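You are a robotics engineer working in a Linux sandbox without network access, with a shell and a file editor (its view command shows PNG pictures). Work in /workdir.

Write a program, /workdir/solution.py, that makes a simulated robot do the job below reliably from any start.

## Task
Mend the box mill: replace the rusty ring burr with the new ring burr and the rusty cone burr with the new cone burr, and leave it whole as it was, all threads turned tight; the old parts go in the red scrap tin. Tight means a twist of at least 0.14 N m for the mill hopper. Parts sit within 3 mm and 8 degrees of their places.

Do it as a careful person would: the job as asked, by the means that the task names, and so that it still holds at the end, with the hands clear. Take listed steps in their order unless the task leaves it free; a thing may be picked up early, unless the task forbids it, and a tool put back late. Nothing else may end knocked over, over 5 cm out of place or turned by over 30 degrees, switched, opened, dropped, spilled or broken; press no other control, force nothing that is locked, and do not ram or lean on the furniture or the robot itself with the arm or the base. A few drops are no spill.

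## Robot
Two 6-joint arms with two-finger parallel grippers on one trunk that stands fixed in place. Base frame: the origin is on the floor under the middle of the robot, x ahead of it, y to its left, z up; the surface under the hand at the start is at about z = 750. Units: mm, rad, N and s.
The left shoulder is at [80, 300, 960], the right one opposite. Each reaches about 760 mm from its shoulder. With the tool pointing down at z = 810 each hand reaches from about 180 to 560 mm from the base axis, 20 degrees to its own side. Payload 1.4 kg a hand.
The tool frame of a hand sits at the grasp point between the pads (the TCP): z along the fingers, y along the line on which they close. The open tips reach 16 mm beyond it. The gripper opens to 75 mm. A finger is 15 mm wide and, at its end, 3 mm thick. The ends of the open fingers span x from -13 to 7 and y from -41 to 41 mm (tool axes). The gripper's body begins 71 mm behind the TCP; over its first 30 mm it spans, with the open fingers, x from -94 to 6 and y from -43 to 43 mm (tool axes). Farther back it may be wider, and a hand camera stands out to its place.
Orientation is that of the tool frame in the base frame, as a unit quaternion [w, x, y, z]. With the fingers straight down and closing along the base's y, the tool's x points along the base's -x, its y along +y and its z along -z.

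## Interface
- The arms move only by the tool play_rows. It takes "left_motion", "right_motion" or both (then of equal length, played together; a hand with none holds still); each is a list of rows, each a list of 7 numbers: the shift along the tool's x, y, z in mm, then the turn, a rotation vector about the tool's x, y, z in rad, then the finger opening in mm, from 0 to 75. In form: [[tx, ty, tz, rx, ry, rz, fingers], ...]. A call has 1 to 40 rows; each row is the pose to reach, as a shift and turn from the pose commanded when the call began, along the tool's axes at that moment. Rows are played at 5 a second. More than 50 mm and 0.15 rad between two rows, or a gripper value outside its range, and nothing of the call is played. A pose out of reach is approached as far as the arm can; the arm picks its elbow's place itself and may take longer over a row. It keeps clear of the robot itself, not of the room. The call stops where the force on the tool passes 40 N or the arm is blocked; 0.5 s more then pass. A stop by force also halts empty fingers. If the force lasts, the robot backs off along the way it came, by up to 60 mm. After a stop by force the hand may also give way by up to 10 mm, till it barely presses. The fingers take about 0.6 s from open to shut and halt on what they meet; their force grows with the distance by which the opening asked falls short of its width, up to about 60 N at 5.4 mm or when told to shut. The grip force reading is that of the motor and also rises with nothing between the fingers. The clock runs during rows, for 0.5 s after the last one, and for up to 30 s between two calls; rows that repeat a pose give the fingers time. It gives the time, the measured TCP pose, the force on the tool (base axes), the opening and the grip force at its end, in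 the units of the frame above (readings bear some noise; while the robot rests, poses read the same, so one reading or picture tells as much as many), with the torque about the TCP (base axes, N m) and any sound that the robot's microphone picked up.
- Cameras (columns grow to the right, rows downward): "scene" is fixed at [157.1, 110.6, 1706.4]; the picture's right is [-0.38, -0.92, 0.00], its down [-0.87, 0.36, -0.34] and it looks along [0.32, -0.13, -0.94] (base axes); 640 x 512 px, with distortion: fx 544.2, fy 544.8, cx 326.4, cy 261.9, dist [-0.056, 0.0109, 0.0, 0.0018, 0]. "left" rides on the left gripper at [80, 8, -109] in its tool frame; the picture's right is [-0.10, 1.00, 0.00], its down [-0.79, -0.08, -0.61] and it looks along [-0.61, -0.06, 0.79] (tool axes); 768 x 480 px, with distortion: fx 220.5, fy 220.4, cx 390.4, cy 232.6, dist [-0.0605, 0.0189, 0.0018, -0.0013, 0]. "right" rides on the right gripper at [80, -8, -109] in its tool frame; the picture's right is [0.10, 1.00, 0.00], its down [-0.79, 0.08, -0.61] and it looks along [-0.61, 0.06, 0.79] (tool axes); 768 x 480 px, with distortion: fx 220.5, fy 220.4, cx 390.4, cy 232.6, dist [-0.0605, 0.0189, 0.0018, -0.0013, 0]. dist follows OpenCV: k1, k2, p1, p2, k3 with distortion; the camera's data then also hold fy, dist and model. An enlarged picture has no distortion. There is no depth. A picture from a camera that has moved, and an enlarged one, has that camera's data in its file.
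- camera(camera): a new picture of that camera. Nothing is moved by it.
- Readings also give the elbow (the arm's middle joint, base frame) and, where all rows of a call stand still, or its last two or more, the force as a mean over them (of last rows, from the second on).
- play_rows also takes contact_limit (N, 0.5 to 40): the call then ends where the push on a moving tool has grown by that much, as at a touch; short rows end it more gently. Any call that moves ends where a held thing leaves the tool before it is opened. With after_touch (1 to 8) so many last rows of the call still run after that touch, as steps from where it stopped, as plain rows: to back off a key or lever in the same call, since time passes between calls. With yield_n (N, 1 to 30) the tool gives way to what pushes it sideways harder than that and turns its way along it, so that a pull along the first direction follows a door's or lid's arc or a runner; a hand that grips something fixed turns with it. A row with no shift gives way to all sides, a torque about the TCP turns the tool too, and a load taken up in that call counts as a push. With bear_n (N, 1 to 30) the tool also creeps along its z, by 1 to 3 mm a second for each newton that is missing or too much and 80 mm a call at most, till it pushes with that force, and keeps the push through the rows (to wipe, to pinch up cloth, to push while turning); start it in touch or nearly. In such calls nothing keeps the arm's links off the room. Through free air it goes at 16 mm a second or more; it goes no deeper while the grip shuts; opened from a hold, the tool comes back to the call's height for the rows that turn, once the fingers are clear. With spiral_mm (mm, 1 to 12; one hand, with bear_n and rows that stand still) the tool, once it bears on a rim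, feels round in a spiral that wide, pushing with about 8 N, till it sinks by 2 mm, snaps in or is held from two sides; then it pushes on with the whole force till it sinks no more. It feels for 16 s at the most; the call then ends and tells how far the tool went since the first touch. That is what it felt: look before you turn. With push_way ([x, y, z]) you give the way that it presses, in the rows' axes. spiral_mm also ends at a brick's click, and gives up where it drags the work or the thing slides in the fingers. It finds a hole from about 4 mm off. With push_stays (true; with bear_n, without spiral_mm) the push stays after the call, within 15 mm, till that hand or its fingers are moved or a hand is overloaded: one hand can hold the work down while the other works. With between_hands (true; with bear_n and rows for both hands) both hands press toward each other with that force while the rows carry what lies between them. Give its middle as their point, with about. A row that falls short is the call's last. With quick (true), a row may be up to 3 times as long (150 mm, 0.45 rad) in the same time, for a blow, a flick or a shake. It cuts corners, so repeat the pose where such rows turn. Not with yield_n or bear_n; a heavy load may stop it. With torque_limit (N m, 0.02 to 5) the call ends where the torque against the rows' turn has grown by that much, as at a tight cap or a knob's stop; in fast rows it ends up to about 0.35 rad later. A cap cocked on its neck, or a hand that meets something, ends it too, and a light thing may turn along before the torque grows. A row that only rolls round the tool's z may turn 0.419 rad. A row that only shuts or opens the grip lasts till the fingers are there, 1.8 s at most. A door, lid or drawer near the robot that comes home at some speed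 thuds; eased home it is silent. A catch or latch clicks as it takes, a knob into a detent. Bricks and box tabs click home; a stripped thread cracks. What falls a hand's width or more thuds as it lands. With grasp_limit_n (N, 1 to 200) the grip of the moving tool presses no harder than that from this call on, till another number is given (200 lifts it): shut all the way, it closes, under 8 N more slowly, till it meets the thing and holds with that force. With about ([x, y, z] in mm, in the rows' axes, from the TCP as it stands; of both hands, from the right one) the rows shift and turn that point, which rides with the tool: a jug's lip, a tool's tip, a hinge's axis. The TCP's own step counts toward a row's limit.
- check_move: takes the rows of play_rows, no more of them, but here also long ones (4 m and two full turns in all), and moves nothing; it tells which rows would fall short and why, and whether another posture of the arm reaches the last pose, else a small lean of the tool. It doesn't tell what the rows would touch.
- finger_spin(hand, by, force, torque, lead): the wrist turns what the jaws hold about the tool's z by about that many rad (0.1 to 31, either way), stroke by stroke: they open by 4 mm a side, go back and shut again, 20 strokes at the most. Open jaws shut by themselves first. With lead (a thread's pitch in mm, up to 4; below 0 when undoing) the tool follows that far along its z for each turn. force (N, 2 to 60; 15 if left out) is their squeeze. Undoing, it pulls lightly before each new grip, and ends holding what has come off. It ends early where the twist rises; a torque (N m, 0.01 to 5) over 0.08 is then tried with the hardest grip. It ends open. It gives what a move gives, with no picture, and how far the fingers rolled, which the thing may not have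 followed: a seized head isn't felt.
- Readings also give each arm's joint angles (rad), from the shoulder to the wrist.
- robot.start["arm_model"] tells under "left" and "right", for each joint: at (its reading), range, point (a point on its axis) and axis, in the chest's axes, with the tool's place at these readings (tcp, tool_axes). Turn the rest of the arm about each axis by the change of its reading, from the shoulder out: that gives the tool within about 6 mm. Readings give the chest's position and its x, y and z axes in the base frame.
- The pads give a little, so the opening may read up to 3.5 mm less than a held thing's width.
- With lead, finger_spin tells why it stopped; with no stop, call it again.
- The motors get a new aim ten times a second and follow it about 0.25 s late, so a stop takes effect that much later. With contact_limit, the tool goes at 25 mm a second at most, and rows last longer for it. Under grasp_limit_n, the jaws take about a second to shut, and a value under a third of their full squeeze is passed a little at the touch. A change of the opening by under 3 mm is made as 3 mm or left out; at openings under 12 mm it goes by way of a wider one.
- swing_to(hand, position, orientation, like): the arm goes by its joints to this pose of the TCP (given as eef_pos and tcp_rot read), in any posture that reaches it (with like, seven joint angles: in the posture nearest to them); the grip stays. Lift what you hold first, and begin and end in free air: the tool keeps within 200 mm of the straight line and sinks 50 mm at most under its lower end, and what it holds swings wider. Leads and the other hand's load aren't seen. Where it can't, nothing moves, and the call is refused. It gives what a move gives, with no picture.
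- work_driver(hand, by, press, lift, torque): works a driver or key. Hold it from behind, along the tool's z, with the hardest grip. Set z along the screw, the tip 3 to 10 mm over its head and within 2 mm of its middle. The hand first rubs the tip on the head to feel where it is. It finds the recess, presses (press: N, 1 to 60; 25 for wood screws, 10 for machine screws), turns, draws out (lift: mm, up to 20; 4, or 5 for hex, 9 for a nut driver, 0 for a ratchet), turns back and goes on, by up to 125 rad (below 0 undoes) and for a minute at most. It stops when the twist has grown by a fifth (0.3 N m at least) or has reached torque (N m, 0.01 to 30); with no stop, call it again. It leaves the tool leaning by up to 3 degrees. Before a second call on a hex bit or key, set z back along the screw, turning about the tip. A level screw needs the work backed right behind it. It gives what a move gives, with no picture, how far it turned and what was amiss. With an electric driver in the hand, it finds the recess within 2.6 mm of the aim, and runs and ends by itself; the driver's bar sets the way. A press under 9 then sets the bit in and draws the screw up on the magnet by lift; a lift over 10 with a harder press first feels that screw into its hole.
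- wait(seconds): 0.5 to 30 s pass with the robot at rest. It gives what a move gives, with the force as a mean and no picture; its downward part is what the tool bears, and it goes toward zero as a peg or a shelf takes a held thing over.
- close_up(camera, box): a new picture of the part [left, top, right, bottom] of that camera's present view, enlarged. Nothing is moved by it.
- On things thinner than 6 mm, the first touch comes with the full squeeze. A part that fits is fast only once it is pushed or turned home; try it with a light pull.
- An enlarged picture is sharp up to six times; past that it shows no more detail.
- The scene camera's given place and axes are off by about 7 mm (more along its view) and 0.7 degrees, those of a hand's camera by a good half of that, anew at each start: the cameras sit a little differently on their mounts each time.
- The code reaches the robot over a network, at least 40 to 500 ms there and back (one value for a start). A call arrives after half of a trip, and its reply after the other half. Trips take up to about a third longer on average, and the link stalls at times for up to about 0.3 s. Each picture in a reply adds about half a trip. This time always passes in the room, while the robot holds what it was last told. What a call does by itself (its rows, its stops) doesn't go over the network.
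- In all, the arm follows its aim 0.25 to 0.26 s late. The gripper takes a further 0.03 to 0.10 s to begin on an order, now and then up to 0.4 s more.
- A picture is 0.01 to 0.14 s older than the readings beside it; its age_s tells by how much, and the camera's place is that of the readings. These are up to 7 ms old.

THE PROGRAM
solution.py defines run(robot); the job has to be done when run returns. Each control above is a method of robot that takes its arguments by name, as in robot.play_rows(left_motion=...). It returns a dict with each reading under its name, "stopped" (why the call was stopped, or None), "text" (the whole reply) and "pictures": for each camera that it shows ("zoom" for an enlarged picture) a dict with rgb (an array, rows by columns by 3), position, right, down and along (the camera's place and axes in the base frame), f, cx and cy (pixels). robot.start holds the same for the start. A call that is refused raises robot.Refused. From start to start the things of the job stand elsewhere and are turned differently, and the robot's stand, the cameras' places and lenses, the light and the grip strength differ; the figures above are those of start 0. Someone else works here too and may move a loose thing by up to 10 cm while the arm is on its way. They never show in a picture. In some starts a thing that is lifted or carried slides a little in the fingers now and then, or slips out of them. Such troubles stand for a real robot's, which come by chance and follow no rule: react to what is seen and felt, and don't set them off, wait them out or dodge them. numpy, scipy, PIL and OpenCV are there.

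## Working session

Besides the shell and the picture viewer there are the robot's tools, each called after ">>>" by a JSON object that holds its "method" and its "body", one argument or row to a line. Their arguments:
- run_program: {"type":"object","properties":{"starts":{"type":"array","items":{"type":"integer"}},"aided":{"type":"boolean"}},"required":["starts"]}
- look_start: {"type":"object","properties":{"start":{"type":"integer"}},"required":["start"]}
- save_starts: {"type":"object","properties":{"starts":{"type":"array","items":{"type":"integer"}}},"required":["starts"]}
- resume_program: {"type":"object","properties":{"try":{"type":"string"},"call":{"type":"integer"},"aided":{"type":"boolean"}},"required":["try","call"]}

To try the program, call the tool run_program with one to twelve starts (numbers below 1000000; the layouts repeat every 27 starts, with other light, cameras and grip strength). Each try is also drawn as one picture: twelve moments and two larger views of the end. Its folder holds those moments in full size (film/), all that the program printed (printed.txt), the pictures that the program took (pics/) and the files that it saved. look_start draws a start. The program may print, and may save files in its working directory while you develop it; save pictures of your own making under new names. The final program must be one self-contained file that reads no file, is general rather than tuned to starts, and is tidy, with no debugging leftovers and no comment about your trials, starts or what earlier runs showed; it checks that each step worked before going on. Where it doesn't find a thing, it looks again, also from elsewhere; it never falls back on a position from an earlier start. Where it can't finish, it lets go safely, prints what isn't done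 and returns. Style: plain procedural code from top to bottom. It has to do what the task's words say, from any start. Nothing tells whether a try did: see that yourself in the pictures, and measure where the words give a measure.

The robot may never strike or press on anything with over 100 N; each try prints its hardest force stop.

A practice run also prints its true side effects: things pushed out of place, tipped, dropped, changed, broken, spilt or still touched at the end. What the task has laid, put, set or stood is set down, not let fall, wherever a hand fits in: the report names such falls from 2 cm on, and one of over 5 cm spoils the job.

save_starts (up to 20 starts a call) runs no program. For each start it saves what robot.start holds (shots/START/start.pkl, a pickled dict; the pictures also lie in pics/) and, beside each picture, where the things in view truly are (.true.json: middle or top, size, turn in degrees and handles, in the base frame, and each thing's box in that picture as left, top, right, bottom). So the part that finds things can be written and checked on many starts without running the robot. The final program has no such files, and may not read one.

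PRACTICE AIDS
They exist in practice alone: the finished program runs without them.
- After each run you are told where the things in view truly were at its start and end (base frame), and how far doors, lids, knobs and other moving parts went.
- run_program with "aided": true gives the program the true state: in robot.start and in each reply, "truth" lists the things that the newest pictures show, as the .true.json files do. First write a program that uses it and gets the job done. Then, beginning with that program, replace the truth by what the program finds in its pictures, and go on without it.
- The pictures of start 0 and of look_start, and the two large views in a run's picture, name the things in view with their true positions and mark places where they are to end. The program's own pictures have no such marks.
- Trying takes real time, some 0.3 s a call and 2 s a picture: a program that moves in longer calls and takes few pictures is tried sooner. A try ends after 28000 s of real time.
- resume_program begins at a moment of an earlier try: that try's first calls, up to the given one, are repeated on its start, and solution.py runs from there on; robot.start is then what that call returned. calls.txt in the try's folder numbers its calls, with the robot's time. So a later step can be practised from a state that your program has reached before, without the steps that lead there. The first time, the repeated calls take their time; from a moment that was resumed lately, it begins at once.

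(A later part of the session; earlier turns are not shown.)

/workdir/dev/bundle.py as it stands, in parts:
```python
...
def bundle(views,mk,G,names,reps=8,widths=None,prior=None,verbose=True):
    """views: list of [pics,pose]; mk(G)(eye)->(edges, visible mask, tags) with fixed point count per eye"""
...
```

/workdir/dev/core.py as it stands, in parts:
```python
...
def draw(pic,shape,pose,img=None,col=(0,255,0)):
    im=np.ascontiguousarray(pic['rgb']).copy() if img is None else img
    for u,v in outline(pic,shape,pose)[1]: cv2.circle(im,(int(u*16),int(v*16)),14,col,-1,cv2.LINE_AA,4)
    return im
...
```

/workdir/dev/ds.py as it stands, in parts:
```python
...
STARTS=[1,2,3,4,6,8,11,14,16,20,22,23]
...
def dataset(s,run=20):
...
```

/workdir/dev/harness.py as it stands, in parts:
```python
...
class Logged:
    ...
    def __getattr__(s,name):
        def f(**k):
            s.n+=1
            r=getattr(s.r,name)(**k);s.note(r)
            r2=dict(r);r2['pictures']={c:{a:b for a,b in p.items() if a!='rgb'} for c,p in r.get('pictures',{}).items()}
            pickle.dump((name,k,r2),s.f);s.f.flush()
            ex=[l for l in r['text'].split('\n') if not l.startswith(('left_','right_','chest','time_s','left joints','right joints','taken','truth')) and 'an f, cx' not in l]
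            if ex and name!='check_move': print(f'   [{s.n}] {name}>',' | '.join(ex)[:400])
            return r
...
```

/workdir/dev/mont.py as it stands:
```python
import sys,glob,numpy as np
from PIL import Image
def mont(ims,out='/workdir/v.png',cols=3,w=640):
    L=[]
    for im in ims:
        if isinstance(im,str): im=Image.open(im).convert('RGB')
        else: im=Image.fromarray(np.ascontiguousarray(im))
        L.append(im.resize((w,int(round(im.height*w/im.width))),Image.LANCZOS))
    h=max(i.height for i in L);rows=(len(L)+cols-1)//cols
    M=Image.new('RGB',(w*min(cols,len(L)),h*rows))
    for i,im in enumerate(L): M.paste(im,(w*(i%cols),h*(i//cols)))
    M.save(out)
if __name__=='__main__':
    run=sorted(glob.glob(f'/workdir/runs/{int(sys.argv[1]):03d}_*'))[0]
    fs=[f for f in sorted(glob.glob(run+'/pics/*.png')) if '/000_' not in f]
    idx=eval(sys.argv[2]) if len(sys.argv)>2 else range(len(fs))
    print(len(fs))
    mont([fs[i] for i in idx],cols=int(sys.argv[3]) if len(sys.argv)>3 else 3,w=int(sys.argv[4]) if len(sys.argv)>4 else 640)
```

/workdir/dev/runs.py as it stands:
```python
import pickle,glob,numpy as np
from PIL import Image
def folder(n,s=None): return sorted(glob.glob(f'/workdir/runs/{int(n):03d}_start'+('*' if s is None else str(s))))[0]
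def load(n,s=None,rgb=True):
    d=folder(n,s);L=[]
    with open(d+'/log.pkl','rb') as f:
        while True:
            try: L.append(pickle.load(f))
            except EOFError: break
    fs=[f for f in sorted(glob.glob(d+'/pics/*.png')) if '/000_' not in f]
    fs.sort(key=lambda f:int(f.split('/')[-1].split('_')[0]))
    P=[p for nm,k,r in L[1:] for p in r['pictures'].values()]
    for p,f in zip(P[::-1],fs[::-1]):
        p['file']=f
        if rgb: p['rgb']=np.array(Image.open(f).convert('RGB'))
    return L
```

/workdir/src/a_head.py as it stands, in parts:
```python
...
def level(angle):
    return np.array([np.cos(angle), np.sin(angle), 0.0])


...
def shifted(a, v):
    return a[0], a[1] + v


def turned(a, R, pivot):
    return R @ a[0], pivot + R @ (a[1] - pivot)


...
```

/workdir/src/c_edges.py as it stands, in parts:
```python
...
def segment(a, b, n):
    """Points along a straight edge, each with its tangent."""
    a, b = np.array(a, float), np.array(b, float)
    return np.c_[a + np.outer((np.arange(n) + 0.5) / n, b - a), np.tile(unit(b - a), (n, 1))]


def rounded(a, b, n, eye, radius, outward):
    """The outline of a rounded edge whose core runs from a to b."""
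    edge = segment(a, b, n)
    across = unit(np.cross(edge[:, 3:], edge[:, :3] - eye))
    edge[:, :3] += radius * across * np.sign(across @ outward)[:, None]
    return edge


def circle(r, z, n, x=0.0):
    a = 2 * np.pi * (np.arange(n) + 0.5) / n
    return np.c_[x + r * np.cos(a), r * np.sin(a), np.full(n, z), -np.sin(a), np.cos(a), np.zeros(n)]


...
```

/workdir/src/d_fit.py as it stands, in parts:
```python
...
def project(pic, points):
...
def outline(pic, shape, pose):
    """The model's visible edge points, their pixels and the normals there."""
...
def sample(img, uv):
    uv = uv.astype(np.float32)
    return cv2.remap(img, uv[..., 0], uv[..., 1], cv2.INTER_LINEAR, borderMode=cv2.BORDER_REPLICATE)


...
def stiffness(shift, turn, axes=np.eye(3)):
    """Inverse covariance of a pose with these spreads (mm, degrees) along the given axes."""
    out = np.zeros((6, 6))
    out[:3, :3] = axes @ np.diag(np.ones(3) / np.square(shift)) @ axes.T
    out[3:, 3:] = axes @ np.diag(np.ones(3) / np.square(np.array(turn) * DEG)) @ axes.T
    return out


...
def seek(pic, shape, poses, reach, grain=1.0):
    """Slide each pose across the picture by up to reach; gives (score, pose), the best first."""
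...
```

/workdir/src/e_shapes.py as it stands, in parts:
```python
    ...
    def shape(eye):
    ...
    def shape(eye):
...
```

View /workdir/v.png

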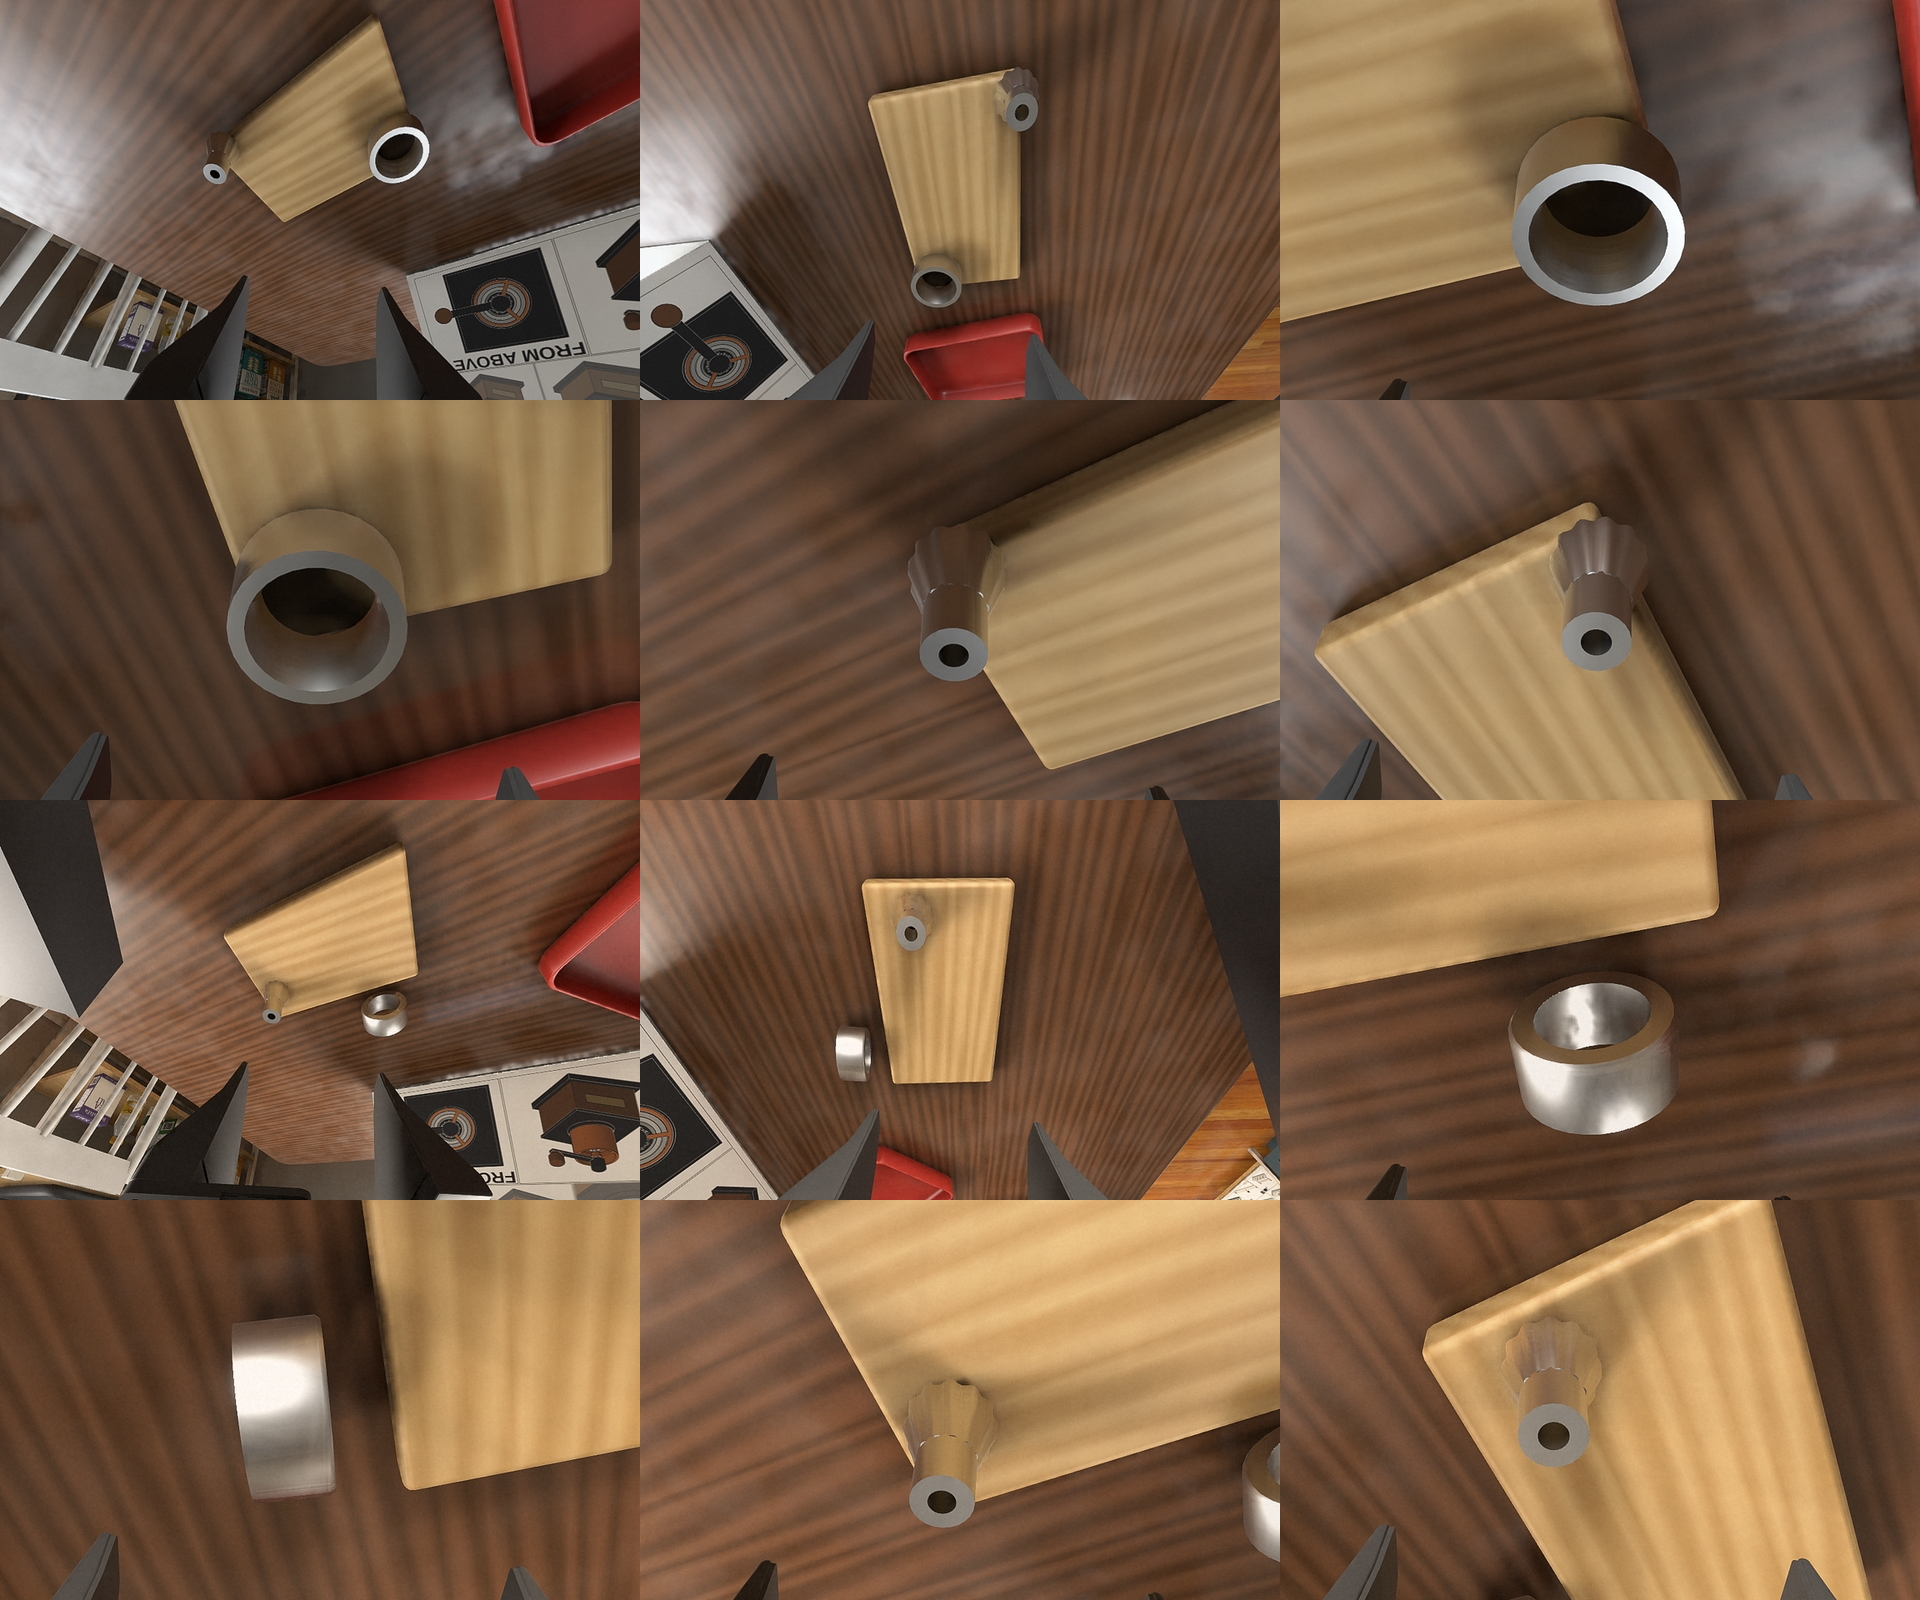

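```bash
cd /workdir/dev; cat > fit4.py <<'E'
from ds import *
from bundle import *
def slab(hx,hy,low,high,radius,eye,inset=0.0,corner=4,n=20):
    edges=[]
    for k in range(4):
        u=level(k*np.pi/2);v=np.cross(Z,u);half,span=(hy,hx) if k%2 else (hx,hy)
        near=eye@u>half+inset*(eye[2]-high)/(high-low)
        core=(half-radius-inset*near)*u+(low+radius if near else high-radius)*Z
        edges.append(rounded(core-(span-corner)*v,core+(span-corner)*v,n,eye,radius,u-Z if near else u+Z))
    return np.vstack(edges)
def tpose(t,z=750): return rot(t['yaw']*DEG*Z),np.array([*t['centre'][:2],z],float)
if __name__=='__main__':
  for name,G,kw,idx in (('spares board',dict(hx=70,hy=45,r=2.5,h=16,inset=0),dict(corner=5),(6,7,8,9,10)),('red scrap tin',dict(hx=75,hy=60,r=2.5,h=28,inset=1),dict(corner=16),(6,9,10))):
    views=[]
    for s in STARTS:
        T,P=dataset(s)
        for i in idx:
            sh=lambda eye:slab(G['hx'],G['hy'],0,G['h'],G['r'],eye,G['inset'],**kw)
            M=tpose(T[name]);pic=P[i]
            if len(outline(pic,sh,M)[0])<70: continue
            c=seek(pic,sh,[turned(shifted(M,Z*dz),rot(Z*a*DEG),M[1]) for a in(-4,0,4) for dz in(-15,0,15)],35,1.5)
            Q,info,sc=max([fit([pic],sh,g,stiffness(30,5),(3,3,2,2,1.4,1,.6,.4,.3,.3)) for _,g in c[:3]],key=lambda r:r[2])
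            print(s,i,round(c[0][0],2),round(sc,2),np.round(gap(M,Q)*[1,1,1,57,57,57],1))
            if sc>.7: views.append([[pic],Q])
    def mk(G,eye):
        E=slab(G['hx'],G['hy'],0,G['h'],G['r'],eye,G['inset'],**kw);return E,np.ones(len(E),bool),np.array(['a']*len(E))
    bundle(views,mk,G,['hy','r','h','inset'],reps=8)
    mont([draw(v[0][0],lambda e:mk(G,e)[0],v[1]) for v in views[:6]],out='/workdir/v.png',cols=3)
E
python fit4.py
```

```text
1 6 0.5 0.82 [ 0.6 -4.9 -1.5 -1.7  1.  -0. ]
1 7 0.5 0.82 [ 2.5 -3.8  0.3 -1.6  0.4  0.2]
1 8 0.55 0.85 [-0.3 -2.6 -0.8 -1.3  0.7  0.3]
1 10 0.5 0.81 [-0.3 -3.7 -0.4 -1.6  0.9  0.4]
2 6 0.44 0.9 [25.6  7.7 12.3  0.3 -3.8 -1.9]
2 7 0.52 0.9 [10.5  3.7  3.8 -0.6 -2.5 -1.8]
2 8 0.62 0.91 [ 7.5  2.5  3.8 -0.6 -2.2 -1.5]
2 10 0.54 0.91 [ 7.8  2.   2.  -0.8 -2.  -1.4]
3 6 0.51 0.9 [12.5  8.3  3.4  1.1 -1.7 -2.6]
3 7 0.51 0.85 [13.6  6.3  2.2  2.  -3.4 -2.6]
3 8 0.54 0.9 [ 7.3  6.9  0.9  2.  -1.8 -2.7]
3 10 0.56 0.9 [10.6  6.9  0.9  1.3 -2.4 -2.9]
4 6 0.38 0.61 [ -7.7 -16.4   3.9  -2.7   1.2   1.7]
4 8 0.38 0.55 [ -8.3 -14.1   3.7  -2.5   1.3   1.6]
4 9 0.38 0.55 [ -8.3 -14.1   3.6  -2.6   1.3   1.6]
4 10 0.4 0.61 [ -7.3 -14.    1.7  -2.6   0.8   1.8]
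6 6 0.52 0.91 [13.8  9.   4.8  1.  -3.3 -1.3]
6 7 0.53 0.92 [13.3  9.9  4.7  0.9 -3.9 -1.1]
6 8 0.52 0.92 [10.  10.9  3.3  1.2 -3.6 -0.9]
6 10 0.56 0.92 [12.4  9.3  2.4  0.8 -3.6 -1. ]
8 6 0.6 0.94 [ 13.2 -13.    3.7  -1.3  -2.9  -0.3]
8 7 0.47 0.93 [ 10.1 -11.4   4.   -1.7  -3.3  -0.2]
8 8 0.64 0.98 [ 9.7 -9.3  1.7 -1.4 -3.5 -0.3]
8 10 0.59 0.96 [ 10.  -11.3   0.5  -1.5  -3.3  -0.1]
11 6 0.58 0.83 [-0.2 -2.5 -1.2 -0.3  0.6  0.3]
11 7 0.53 0.84 [-1.1 -4.7 -1.8 -1.2  1.   0.2]
11 8 0.61 0.89 [-1.3  0.8 -1.1  0.3  0.6  0.4]
11 10 0.59 0.84 [-3.7 -4.  -2.6 -0.5  1.2  0.3]
14 6 0.53 0.89 [15.8 -7.4  3.4 -2.7 -3.4  3.8]
14 7 0.56 0.88 [ 7.4 -4.   4.2 -3.2 -2.8  3.7]
14 8 0.54 0.96 [16.   0.   1.9 -1.9 -4.4  4.1]
14 10 0.53 0.91 [12.7 -3.7  0.3 -2.1 -3.5  4.4]
16 6 0.56 0.85 [11.1 12.5  3.6  3.1 -1.9 -1.1]
16 7 0.54 0.82 [10.3 11.5  1.8  3.5 -2.9 -1.4]
16 8 0.53 0.9 [ 7.8 11.3  1.2  3.8 -2.5 -2. ]
16 10 0.57 0.85 [ 9.1 10.9  0.9  3.1 -2.3 -1.7]
20 6 0.56 0.93 [13.2  3.4  3.  -0.7 -2.8  2.8]
20 7 0.56 0.94 [ 6.8  4.7  4.6 -0.8 -2.6  2.7]
20 8 0.54 0.88 [11.6  9.2  2.3  0.2 -3.4  3. ]
20 10 0.57 0.93 [10.7  5.7  2.  -0.1 -3.   3. ]
22 6 0.61 0.95 [ 2.5 -1.2 -1.4 -0.6 -0.1  2.6]
22 7 0.65 0.96 [-2.1 -2.1 -1.5 -0.9  0.8  2.5]
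22 8 0.63 0.98 [ 2.5  2.6 -1.3  0.4 -0.1  2.5]
22 10 0.62 0.96 [ 0.3  0.7 -1.2 -0.1  0.2  2.6]
23 6 0.41 0.56 [12.4  9.5 49.   3.  -6.3 -1. ]
23 7 0.54 0.93 [ 8.9 13.4  4.2  2.8 -2.1 -0.3]
23 8 0.48 0.9 [ 8.7 15.2  8.3  3.3 -2.2 -0.4]
23 9 0.58 0.96 [-6.9  8.1 -5.3  2.2 -0.2  0.3]
23 10 0.55 0.94 [14.  15.9 12.3  3.7 -3.  -0.3]
{'hy': 45.13, 'r': 6.09, 'h': 19.51, 'inset': -0.01} 
  res {'a': 0.04}
1 6 0.77 0.99 [ 0.8 -4.4 -4.8 -1.8  0.2  0.1]
1 9 0.64 0.98 [ 4.7  0.2 -5.3 -1.   0.3 -0.5]
1 10 0.76 0.99 [-1.6 -3.5 -3.9 -1.9  0.3  0.4]
2 6 0.45 0.99 [33.7  8.8 13.8  0.2 -3.9 -1.6]
2 9 0.56 0.99 [17.2  7.5  6.4  0.1 -1.4 -2. ]
3 6 0.62 0.99 [20.5  8.7 11.2  2.1 -2.  -2.4]
6 6 0.67 0.99 [18.3  9.6  8.2  0.9 -3.8 -1.3]
6 9 0.62 0.99 [17.2 11.9 14.4  1.5 -3.6 -1.3]
6 10 0.73 0.99 [15.9  9.5  5.4  0.7 -4.1 -1.1]
8 9 0.59 0.99 [ 12.1 -13.8  22.8  -1.6  -3.1  -0.6]
11 6 0.78 0.99 [-1.5 -1.8 -1.4 -0.4  0.4  0.2]
11 9 0.74 0.96 [ 0.4  0.3 -2.8 -0.5  0.  -0.2]
14 6 0.68 0.99 [ 0.1 -3.9 -3.6 -3.6 -3.3  3.7]
14 9 0.65 0.98 [ 5.3 -5.  -0.7 -4.1 -3.6  2.4]
16 6 0.73 0.99 [14.8  9.3 20.6  3.2 -2.2 -1.1]
16 9 0.65 0.98 [11.9  9.3 25.4  3.1 -2.4 -0.1]
20 6 0.78 0.99 [ 4.6  1.5  1.6 -1.  -3.   3. ]
20 9 0.67 0.99 [ 5.9  1.5  4.8 -1.3 -3.3  2.4]
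20 10 0.79 0.99 [ 1.3  4.1  2.3 -0.2 -3.   3.3]
23 6 0.45 0.73 [10.5 27.6 40.8  5.8 -0.3  2.9]
23 9 0.75 0.98 [-6.3  9.6  1.3  2.  -0.3 -0.2]
{'hy': 60.23, 'r': -0.37, 'h': 24.3, 'inset': 1.47} 
  res {'a': 0.06}
```

View /workdir/v.png

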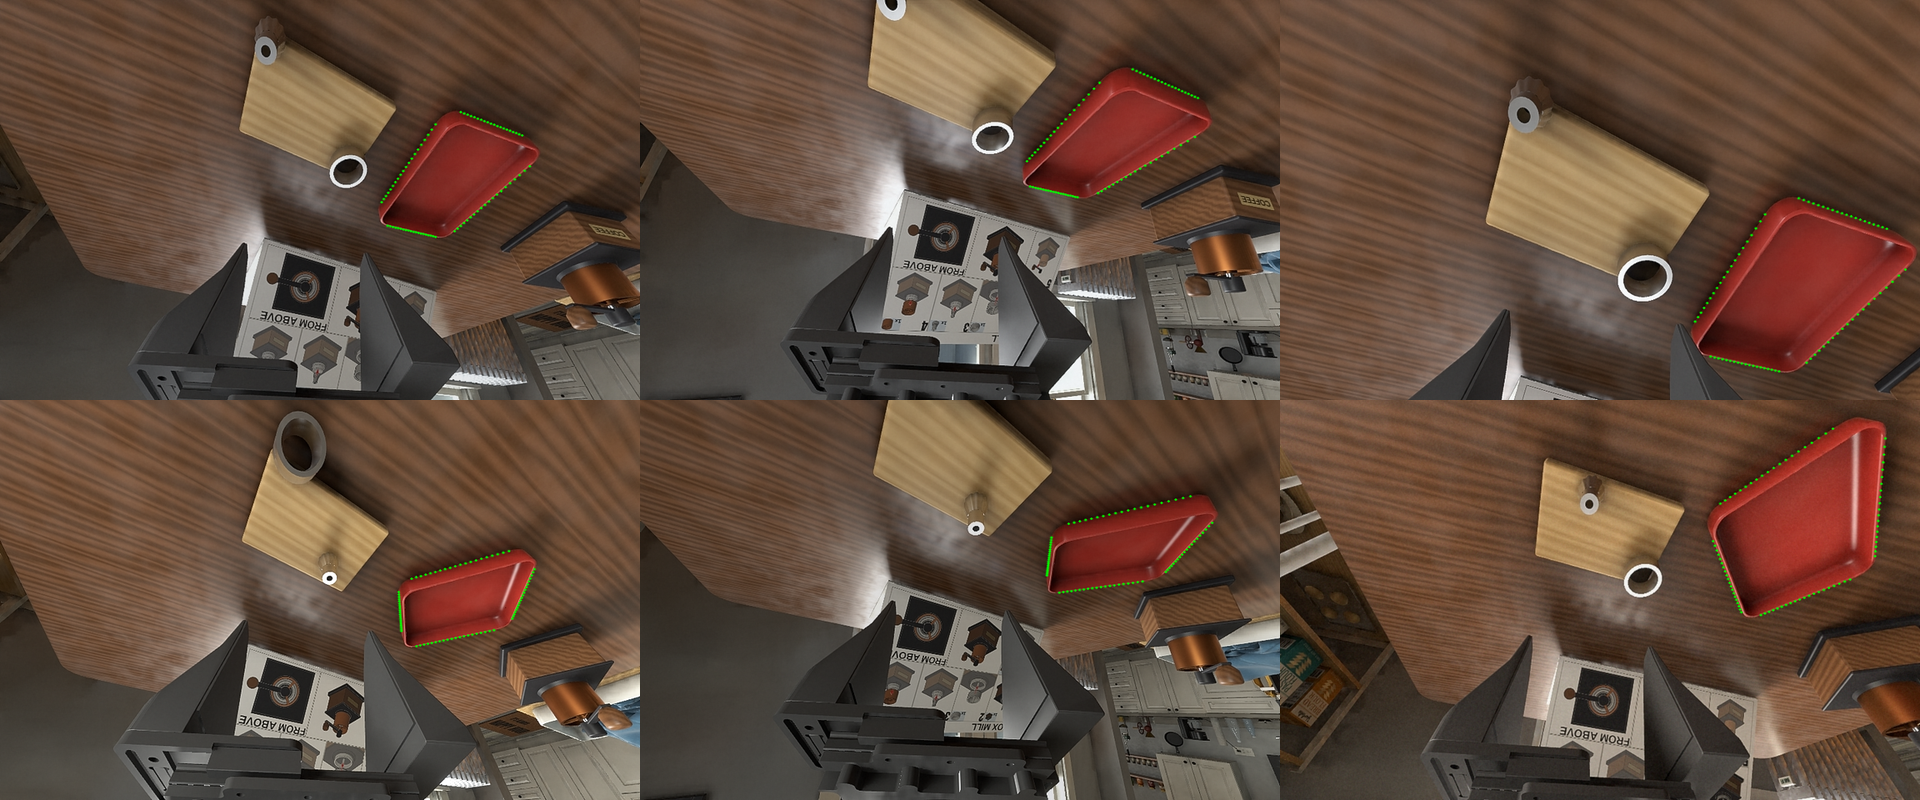

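```bash
cd /workdir/dev; cat > /tmp/a.py <<'E'
import sys; sys.path.insert(0,'/workdir/dev')
from ds import *
ims=[]
for s in (4,6,8,11,16,23):
    T,P=dataset(s);p=P[2];im=np.ascontiguousarray(p['rgb']).copy()
    xs,ys,zs=(-110,130),(-390,390),(845,893)
    for z in zs:
        c=np.array([[xs[0],ys[0],z],[xs[1],ys[0],z],[xs[1],ys[1],z],[xs[0],ys[1],z],[xs[0],ys[0],z]],float)
        for a,b in zip(c,c[1:]):
            for u,v in project(p,segment(a,b,60)[:,:3]):
                if abs(u)<2000 and abs(v)<2000: cv2.circle(im,(int(u),int(v)),1,(0,255,0) if z==zs[1] else (255,0,255),-1)
    ims.append(im);print(s,p['pose'][1])
mont(ims,cols=3,w=640)
E
python /tmp/a.py
```

```text
4 [-178.9 -453.  1696.4]
6 [ -67.3  990.3 1837.3]
8 [ 507.9  382.1 1685.4]
11 [  42.5  635.9 1707.9]
16 [  -8.3 -661.  1141.4]
23 [ -48.3  917.3 1879. ]
```

View /workdir/v.png

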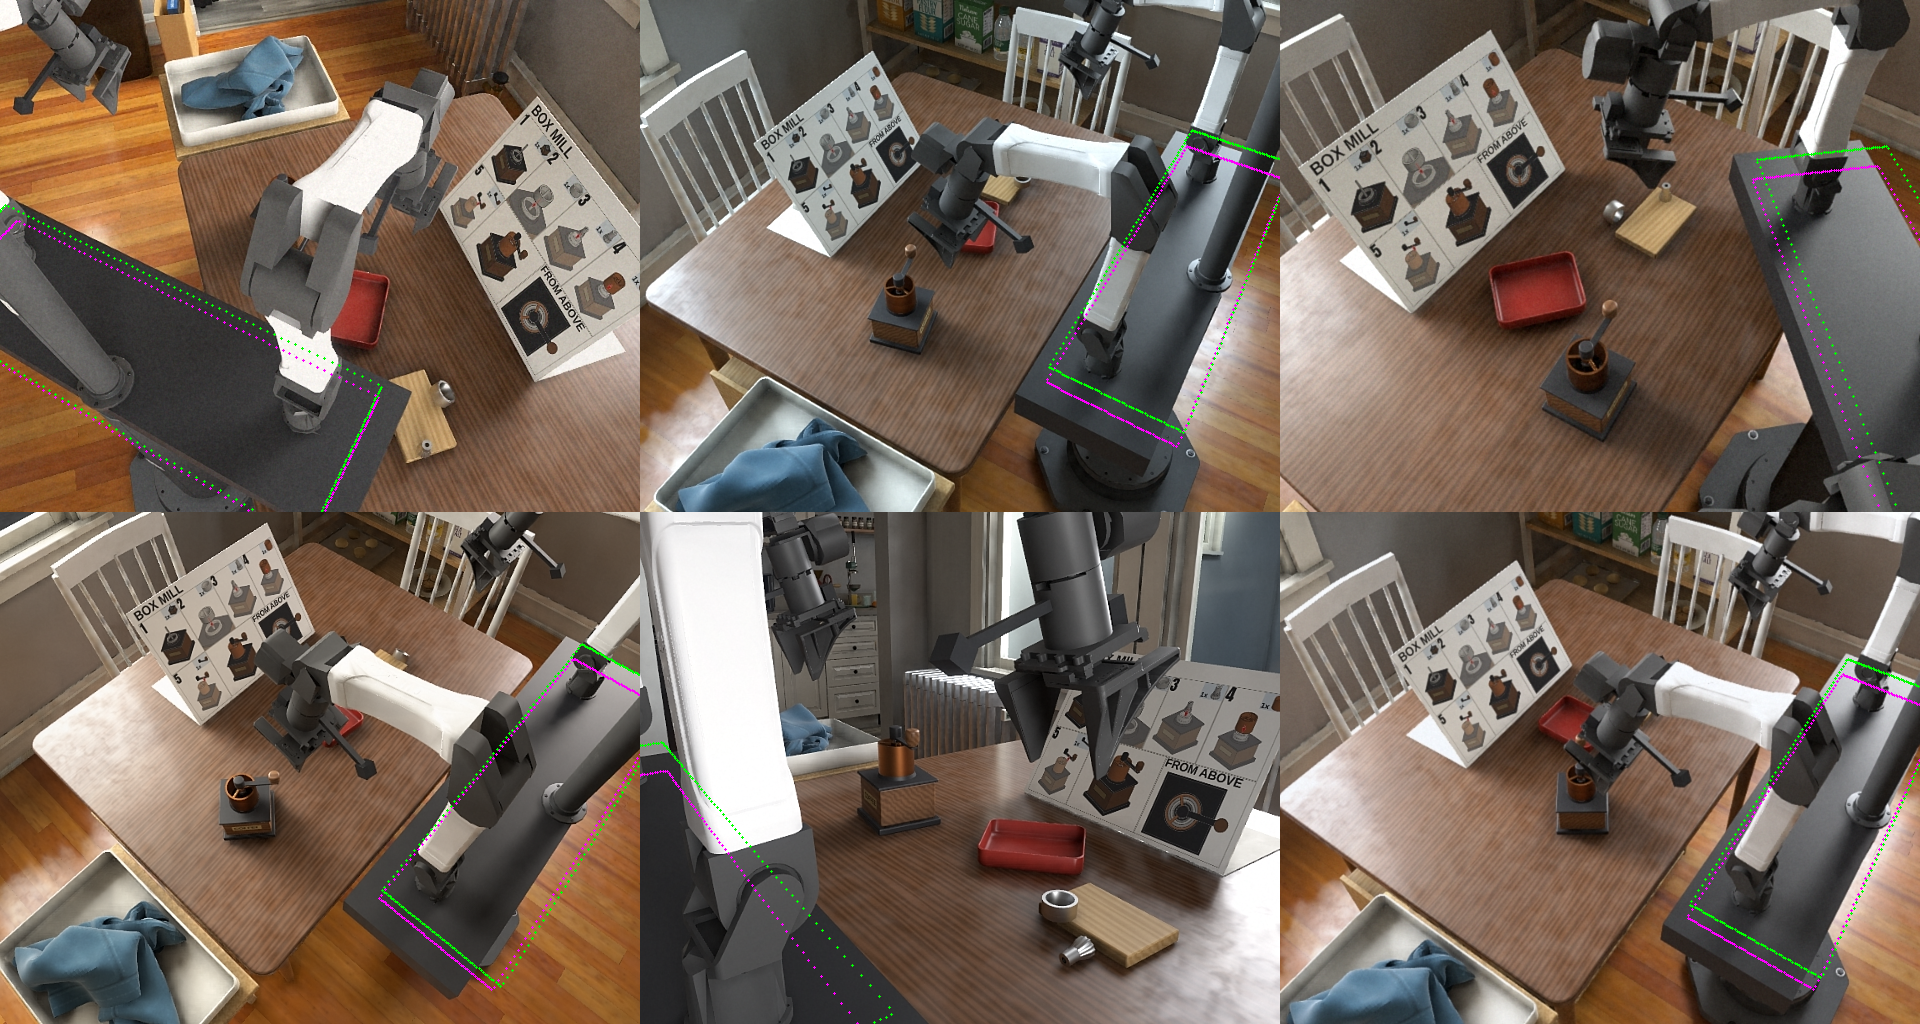

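```bash
cd /workdir/dev; cat > /tmp/a.py <<'E'
import sys; sys.path.insert(0,'/workdir/dev')
from ds import *
from scipy.optimize import least_squares
D={s:dataset(s)[1][2] for s in (4,6,8,11,23)}
obs=[(4,(1,-1,1),(409,392)),(8,(1,-1,1),(452,153)),(6,(1,1,1),(376,396)),(6,(1,1,0),(375,413)),(11,(1,1,1),(344,389)),(11,(1,1,0),(346,405)),(23,(1,1,1),(380,425)),(23,(1,1,0),(379,443)),(6,(0,1,1),(513,457)),(11,(0,1,1),(462,478))]
def res(x):
    return np.concatenate([project(D[s],np.array([x[0] if c[0] else x[1],c[1]*x[2],x[3] if c[2] else x[4]]))[0]-uv for s,c,uv in obs])
r=least_squares(res,[150,-100,440,890,840]);print(r.x,r.fun)
T,P=dataset(16);ims=[P[2]['rgb'][0:300,230:560]]
T,P=dataset(2);ims+=[P[2]['rgb'][130:430,250:580]]
mont(ims,cols=2,w=900)
E
python /tmp/a.py
```

```text
[158.87 -74.94 437.54 855.21 766.96] [ 5.87  0.05 -1.83  5.43  3.19 -3.75  1.27  4.62  6.34  4.74  2.37  0.74 -0.13 -9.63 -2.2  -5.68 -4.97  0.12 -1.5   8.56]
```

View /workdir/v.png

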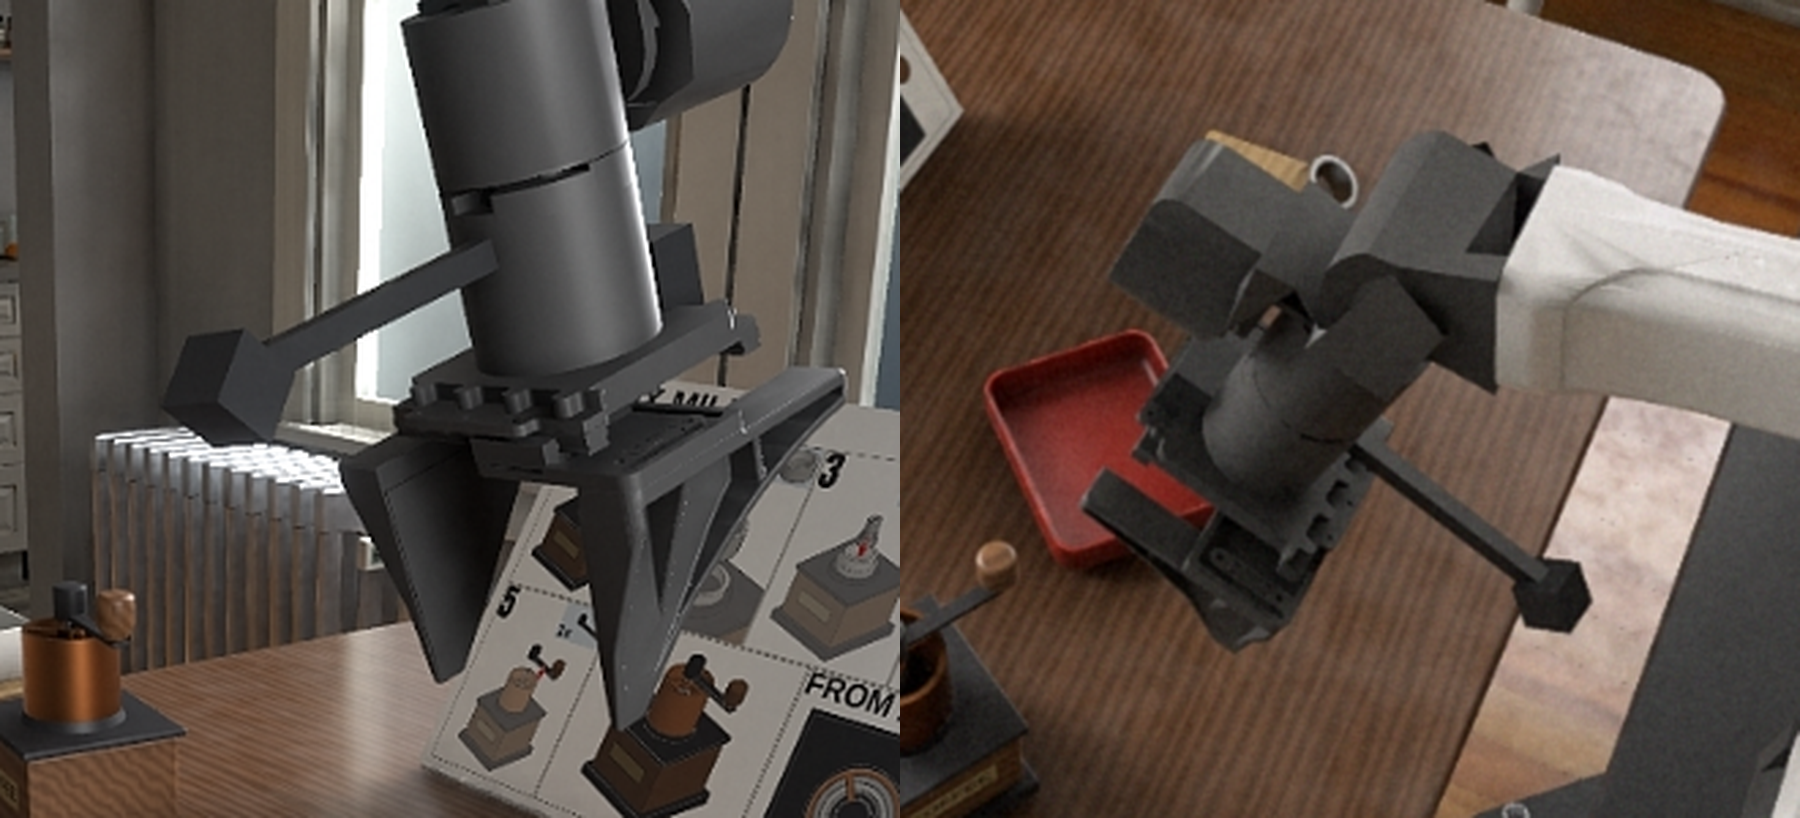

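```bash
cd /workdir/dev; cat > /tmp/a.py <<'E'
import sys,re; sys.path.insert(0,'/workdir/dev')
from runs import *
import os
seen={}
for d in sorted(glob.glob('/workdir/runs/*')):
    if not os.path.exists(d+'/log.pkl'): continue
    n,s=re.match(r'.*/(\d+)_start(\d+)',d).groups()
    try: L=load(n,s,rgb=False)
    except Exception as e: print(d,e);continue
    for nm,k,r in L:
        if nm=='check_move' or r.get('stopped'):
            t=r['text'] if nm=='check_move' else str(r['stopped'])
            key=re.sub(r'[-\d.,]+','#',t)[:150]
            if key not in seen: seen[key]=1;print(n,s,nm,list(r.keys()) if nm=='check_move' else '',t[:600],'\n')
E
python /tmp/a.py; grep -h "body\|short" /workdir/runs/020_start4/out.txt | cut -c1-400
```

```text
   [22] play_rows> right hand out of reach, approached as far as the arm can: row 7 (row 7: the arm would meet the robot's body; short by 0.0 mm and 0.157 rad)
   [24] play_rows> right hand out of reach, approached as far as the arm can: row 1 (row 1: the arm would meet the robot's body; short by 7.0 mm and 0.122 rad)
   [34] play_rows> right hand out of reach, approached as far as the arm can: row 5 (row 5: the arm would meet the robot's body; short by 0.0 mm and 0.07 rad)Traceback (most recent call last):
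  File "/tmp/a.py", line 10, in <module>
    for nm,k,r in L:
        ^^^^^^
ValueError: too many values to unpack (expected 3)
```

```bash
cd /workdir/dev; sed -i 's/    for nm,k,r in L:/    for nm,k,r in [x for x in L if len(x)==3]:/' /tmp/a.py; python /tmp/a.py 2>&1 | cut -c1-700 | head -60
```

```text
007 0 play_rows  stopped in row 6 (left hand): the force on the tool changed by as much as was asked; the commanded pose now lies on the row's line, as far along as the tool got 

014 0 play_rows  stopped in row 5 (left hand): it sank and bears again, or is held from two sides; the commanded pose is now the measured one 

017 0 play_rows  stopped in row 11 (left hand): the torque grew by the amount asked; the commanded pose is now the measured one 
```

```bash
cd /workdir/dev; cat > /tmp/a.py <<'E'
import sys; sys.path.insert(0,'/workdir/dev')
from ds import *
GRID=np.dstack([*np.mgrid[0:800:4,-750:750:4],np.zeros((200,375))]).astype(float)
def top(pic,z):
    pts=(GRID+z*Z).reshape(-1,3);ok=seen(pic,pts).reshape(GRID.shape[:2])
    return sample(pic['rgb'].astype(np.float32),project(pic,pts).reshape(200,375,2))*ok[...,None]
ims=[]
for s in (2,4,8,14,16,23):
    T,P=dataset(s)
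    for i in (0,1,5 if s in(4,8) else 4):
        ims.append(top(P[i],780)[::-1,::-1].astype(np.uint8))
mont(ims,cols=3,w=600)
for s in STARTS:
    T,P=dataset(s);o=[]
    for n,i,z in (('red scrap tin',6,755),('spares board',6,766)):
        uv=project(P[i],np.array([*T[n]['centre'][:2],z],float))[0].astype(int)
        o.append(np.median(P[i]['rgb'][uv[1]-10:uv[1]+10,uv[0]-10:uv[0]+10].reshape(-1,3),0))
    t=top(P[1],750);t=t[t.sum(2)>0];print(s,o,np.median(t,0))
E
python /tmp/a.py
```

```text
1 [array([129.,  43.,  37.]), array([156., 129.,  90.])] [116.58  86.    67.61]
2 [array([149.,  48.,  39.]), array([182.5, 150. , 101.5])] [120.77  88.25  67.06]
3 [array([162.,  57.,  46.]), array([182., 145.,  97.])] [133.1   93.37  68.72]
4 [array([151.,  50.,  41.]), array([68., 68., 67.])] [111.34  78.89  57.4 ]
6 [array([160.,  60.,  53.]), array([175., 144., 102.])] [125.69  90.14  69.07]
8 [array([147.,  54.,  44.]), array([195., 155., 102.])] [108.2   67.83  41.94]
11 [array([149.,  50.,  41.]), array([180.5, 147. , 100. ])] [127.88  94.7   73.52]
14 [array([152.,  54.,  46.]), array([213., 179., 128.])] [139.42 104.65  82.39]
16 [array([147. ,  57.5,  51.5]), array([208., 163., 115.])] [130.01  88.66  66.63]
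20 [array([172.,  57.,  48.]), array([206. , 172. , 120.5])] [143.68 106.7   83.29]
22 [array([166.,  48.,  39.]), array([178., 134.,  92.])] [144.56  96.94  75.21]
23 [array([133. ,  40.5,  31. ]), array([111. ,  97.5,  80.5])] [149.38 109.1   83.62]
```

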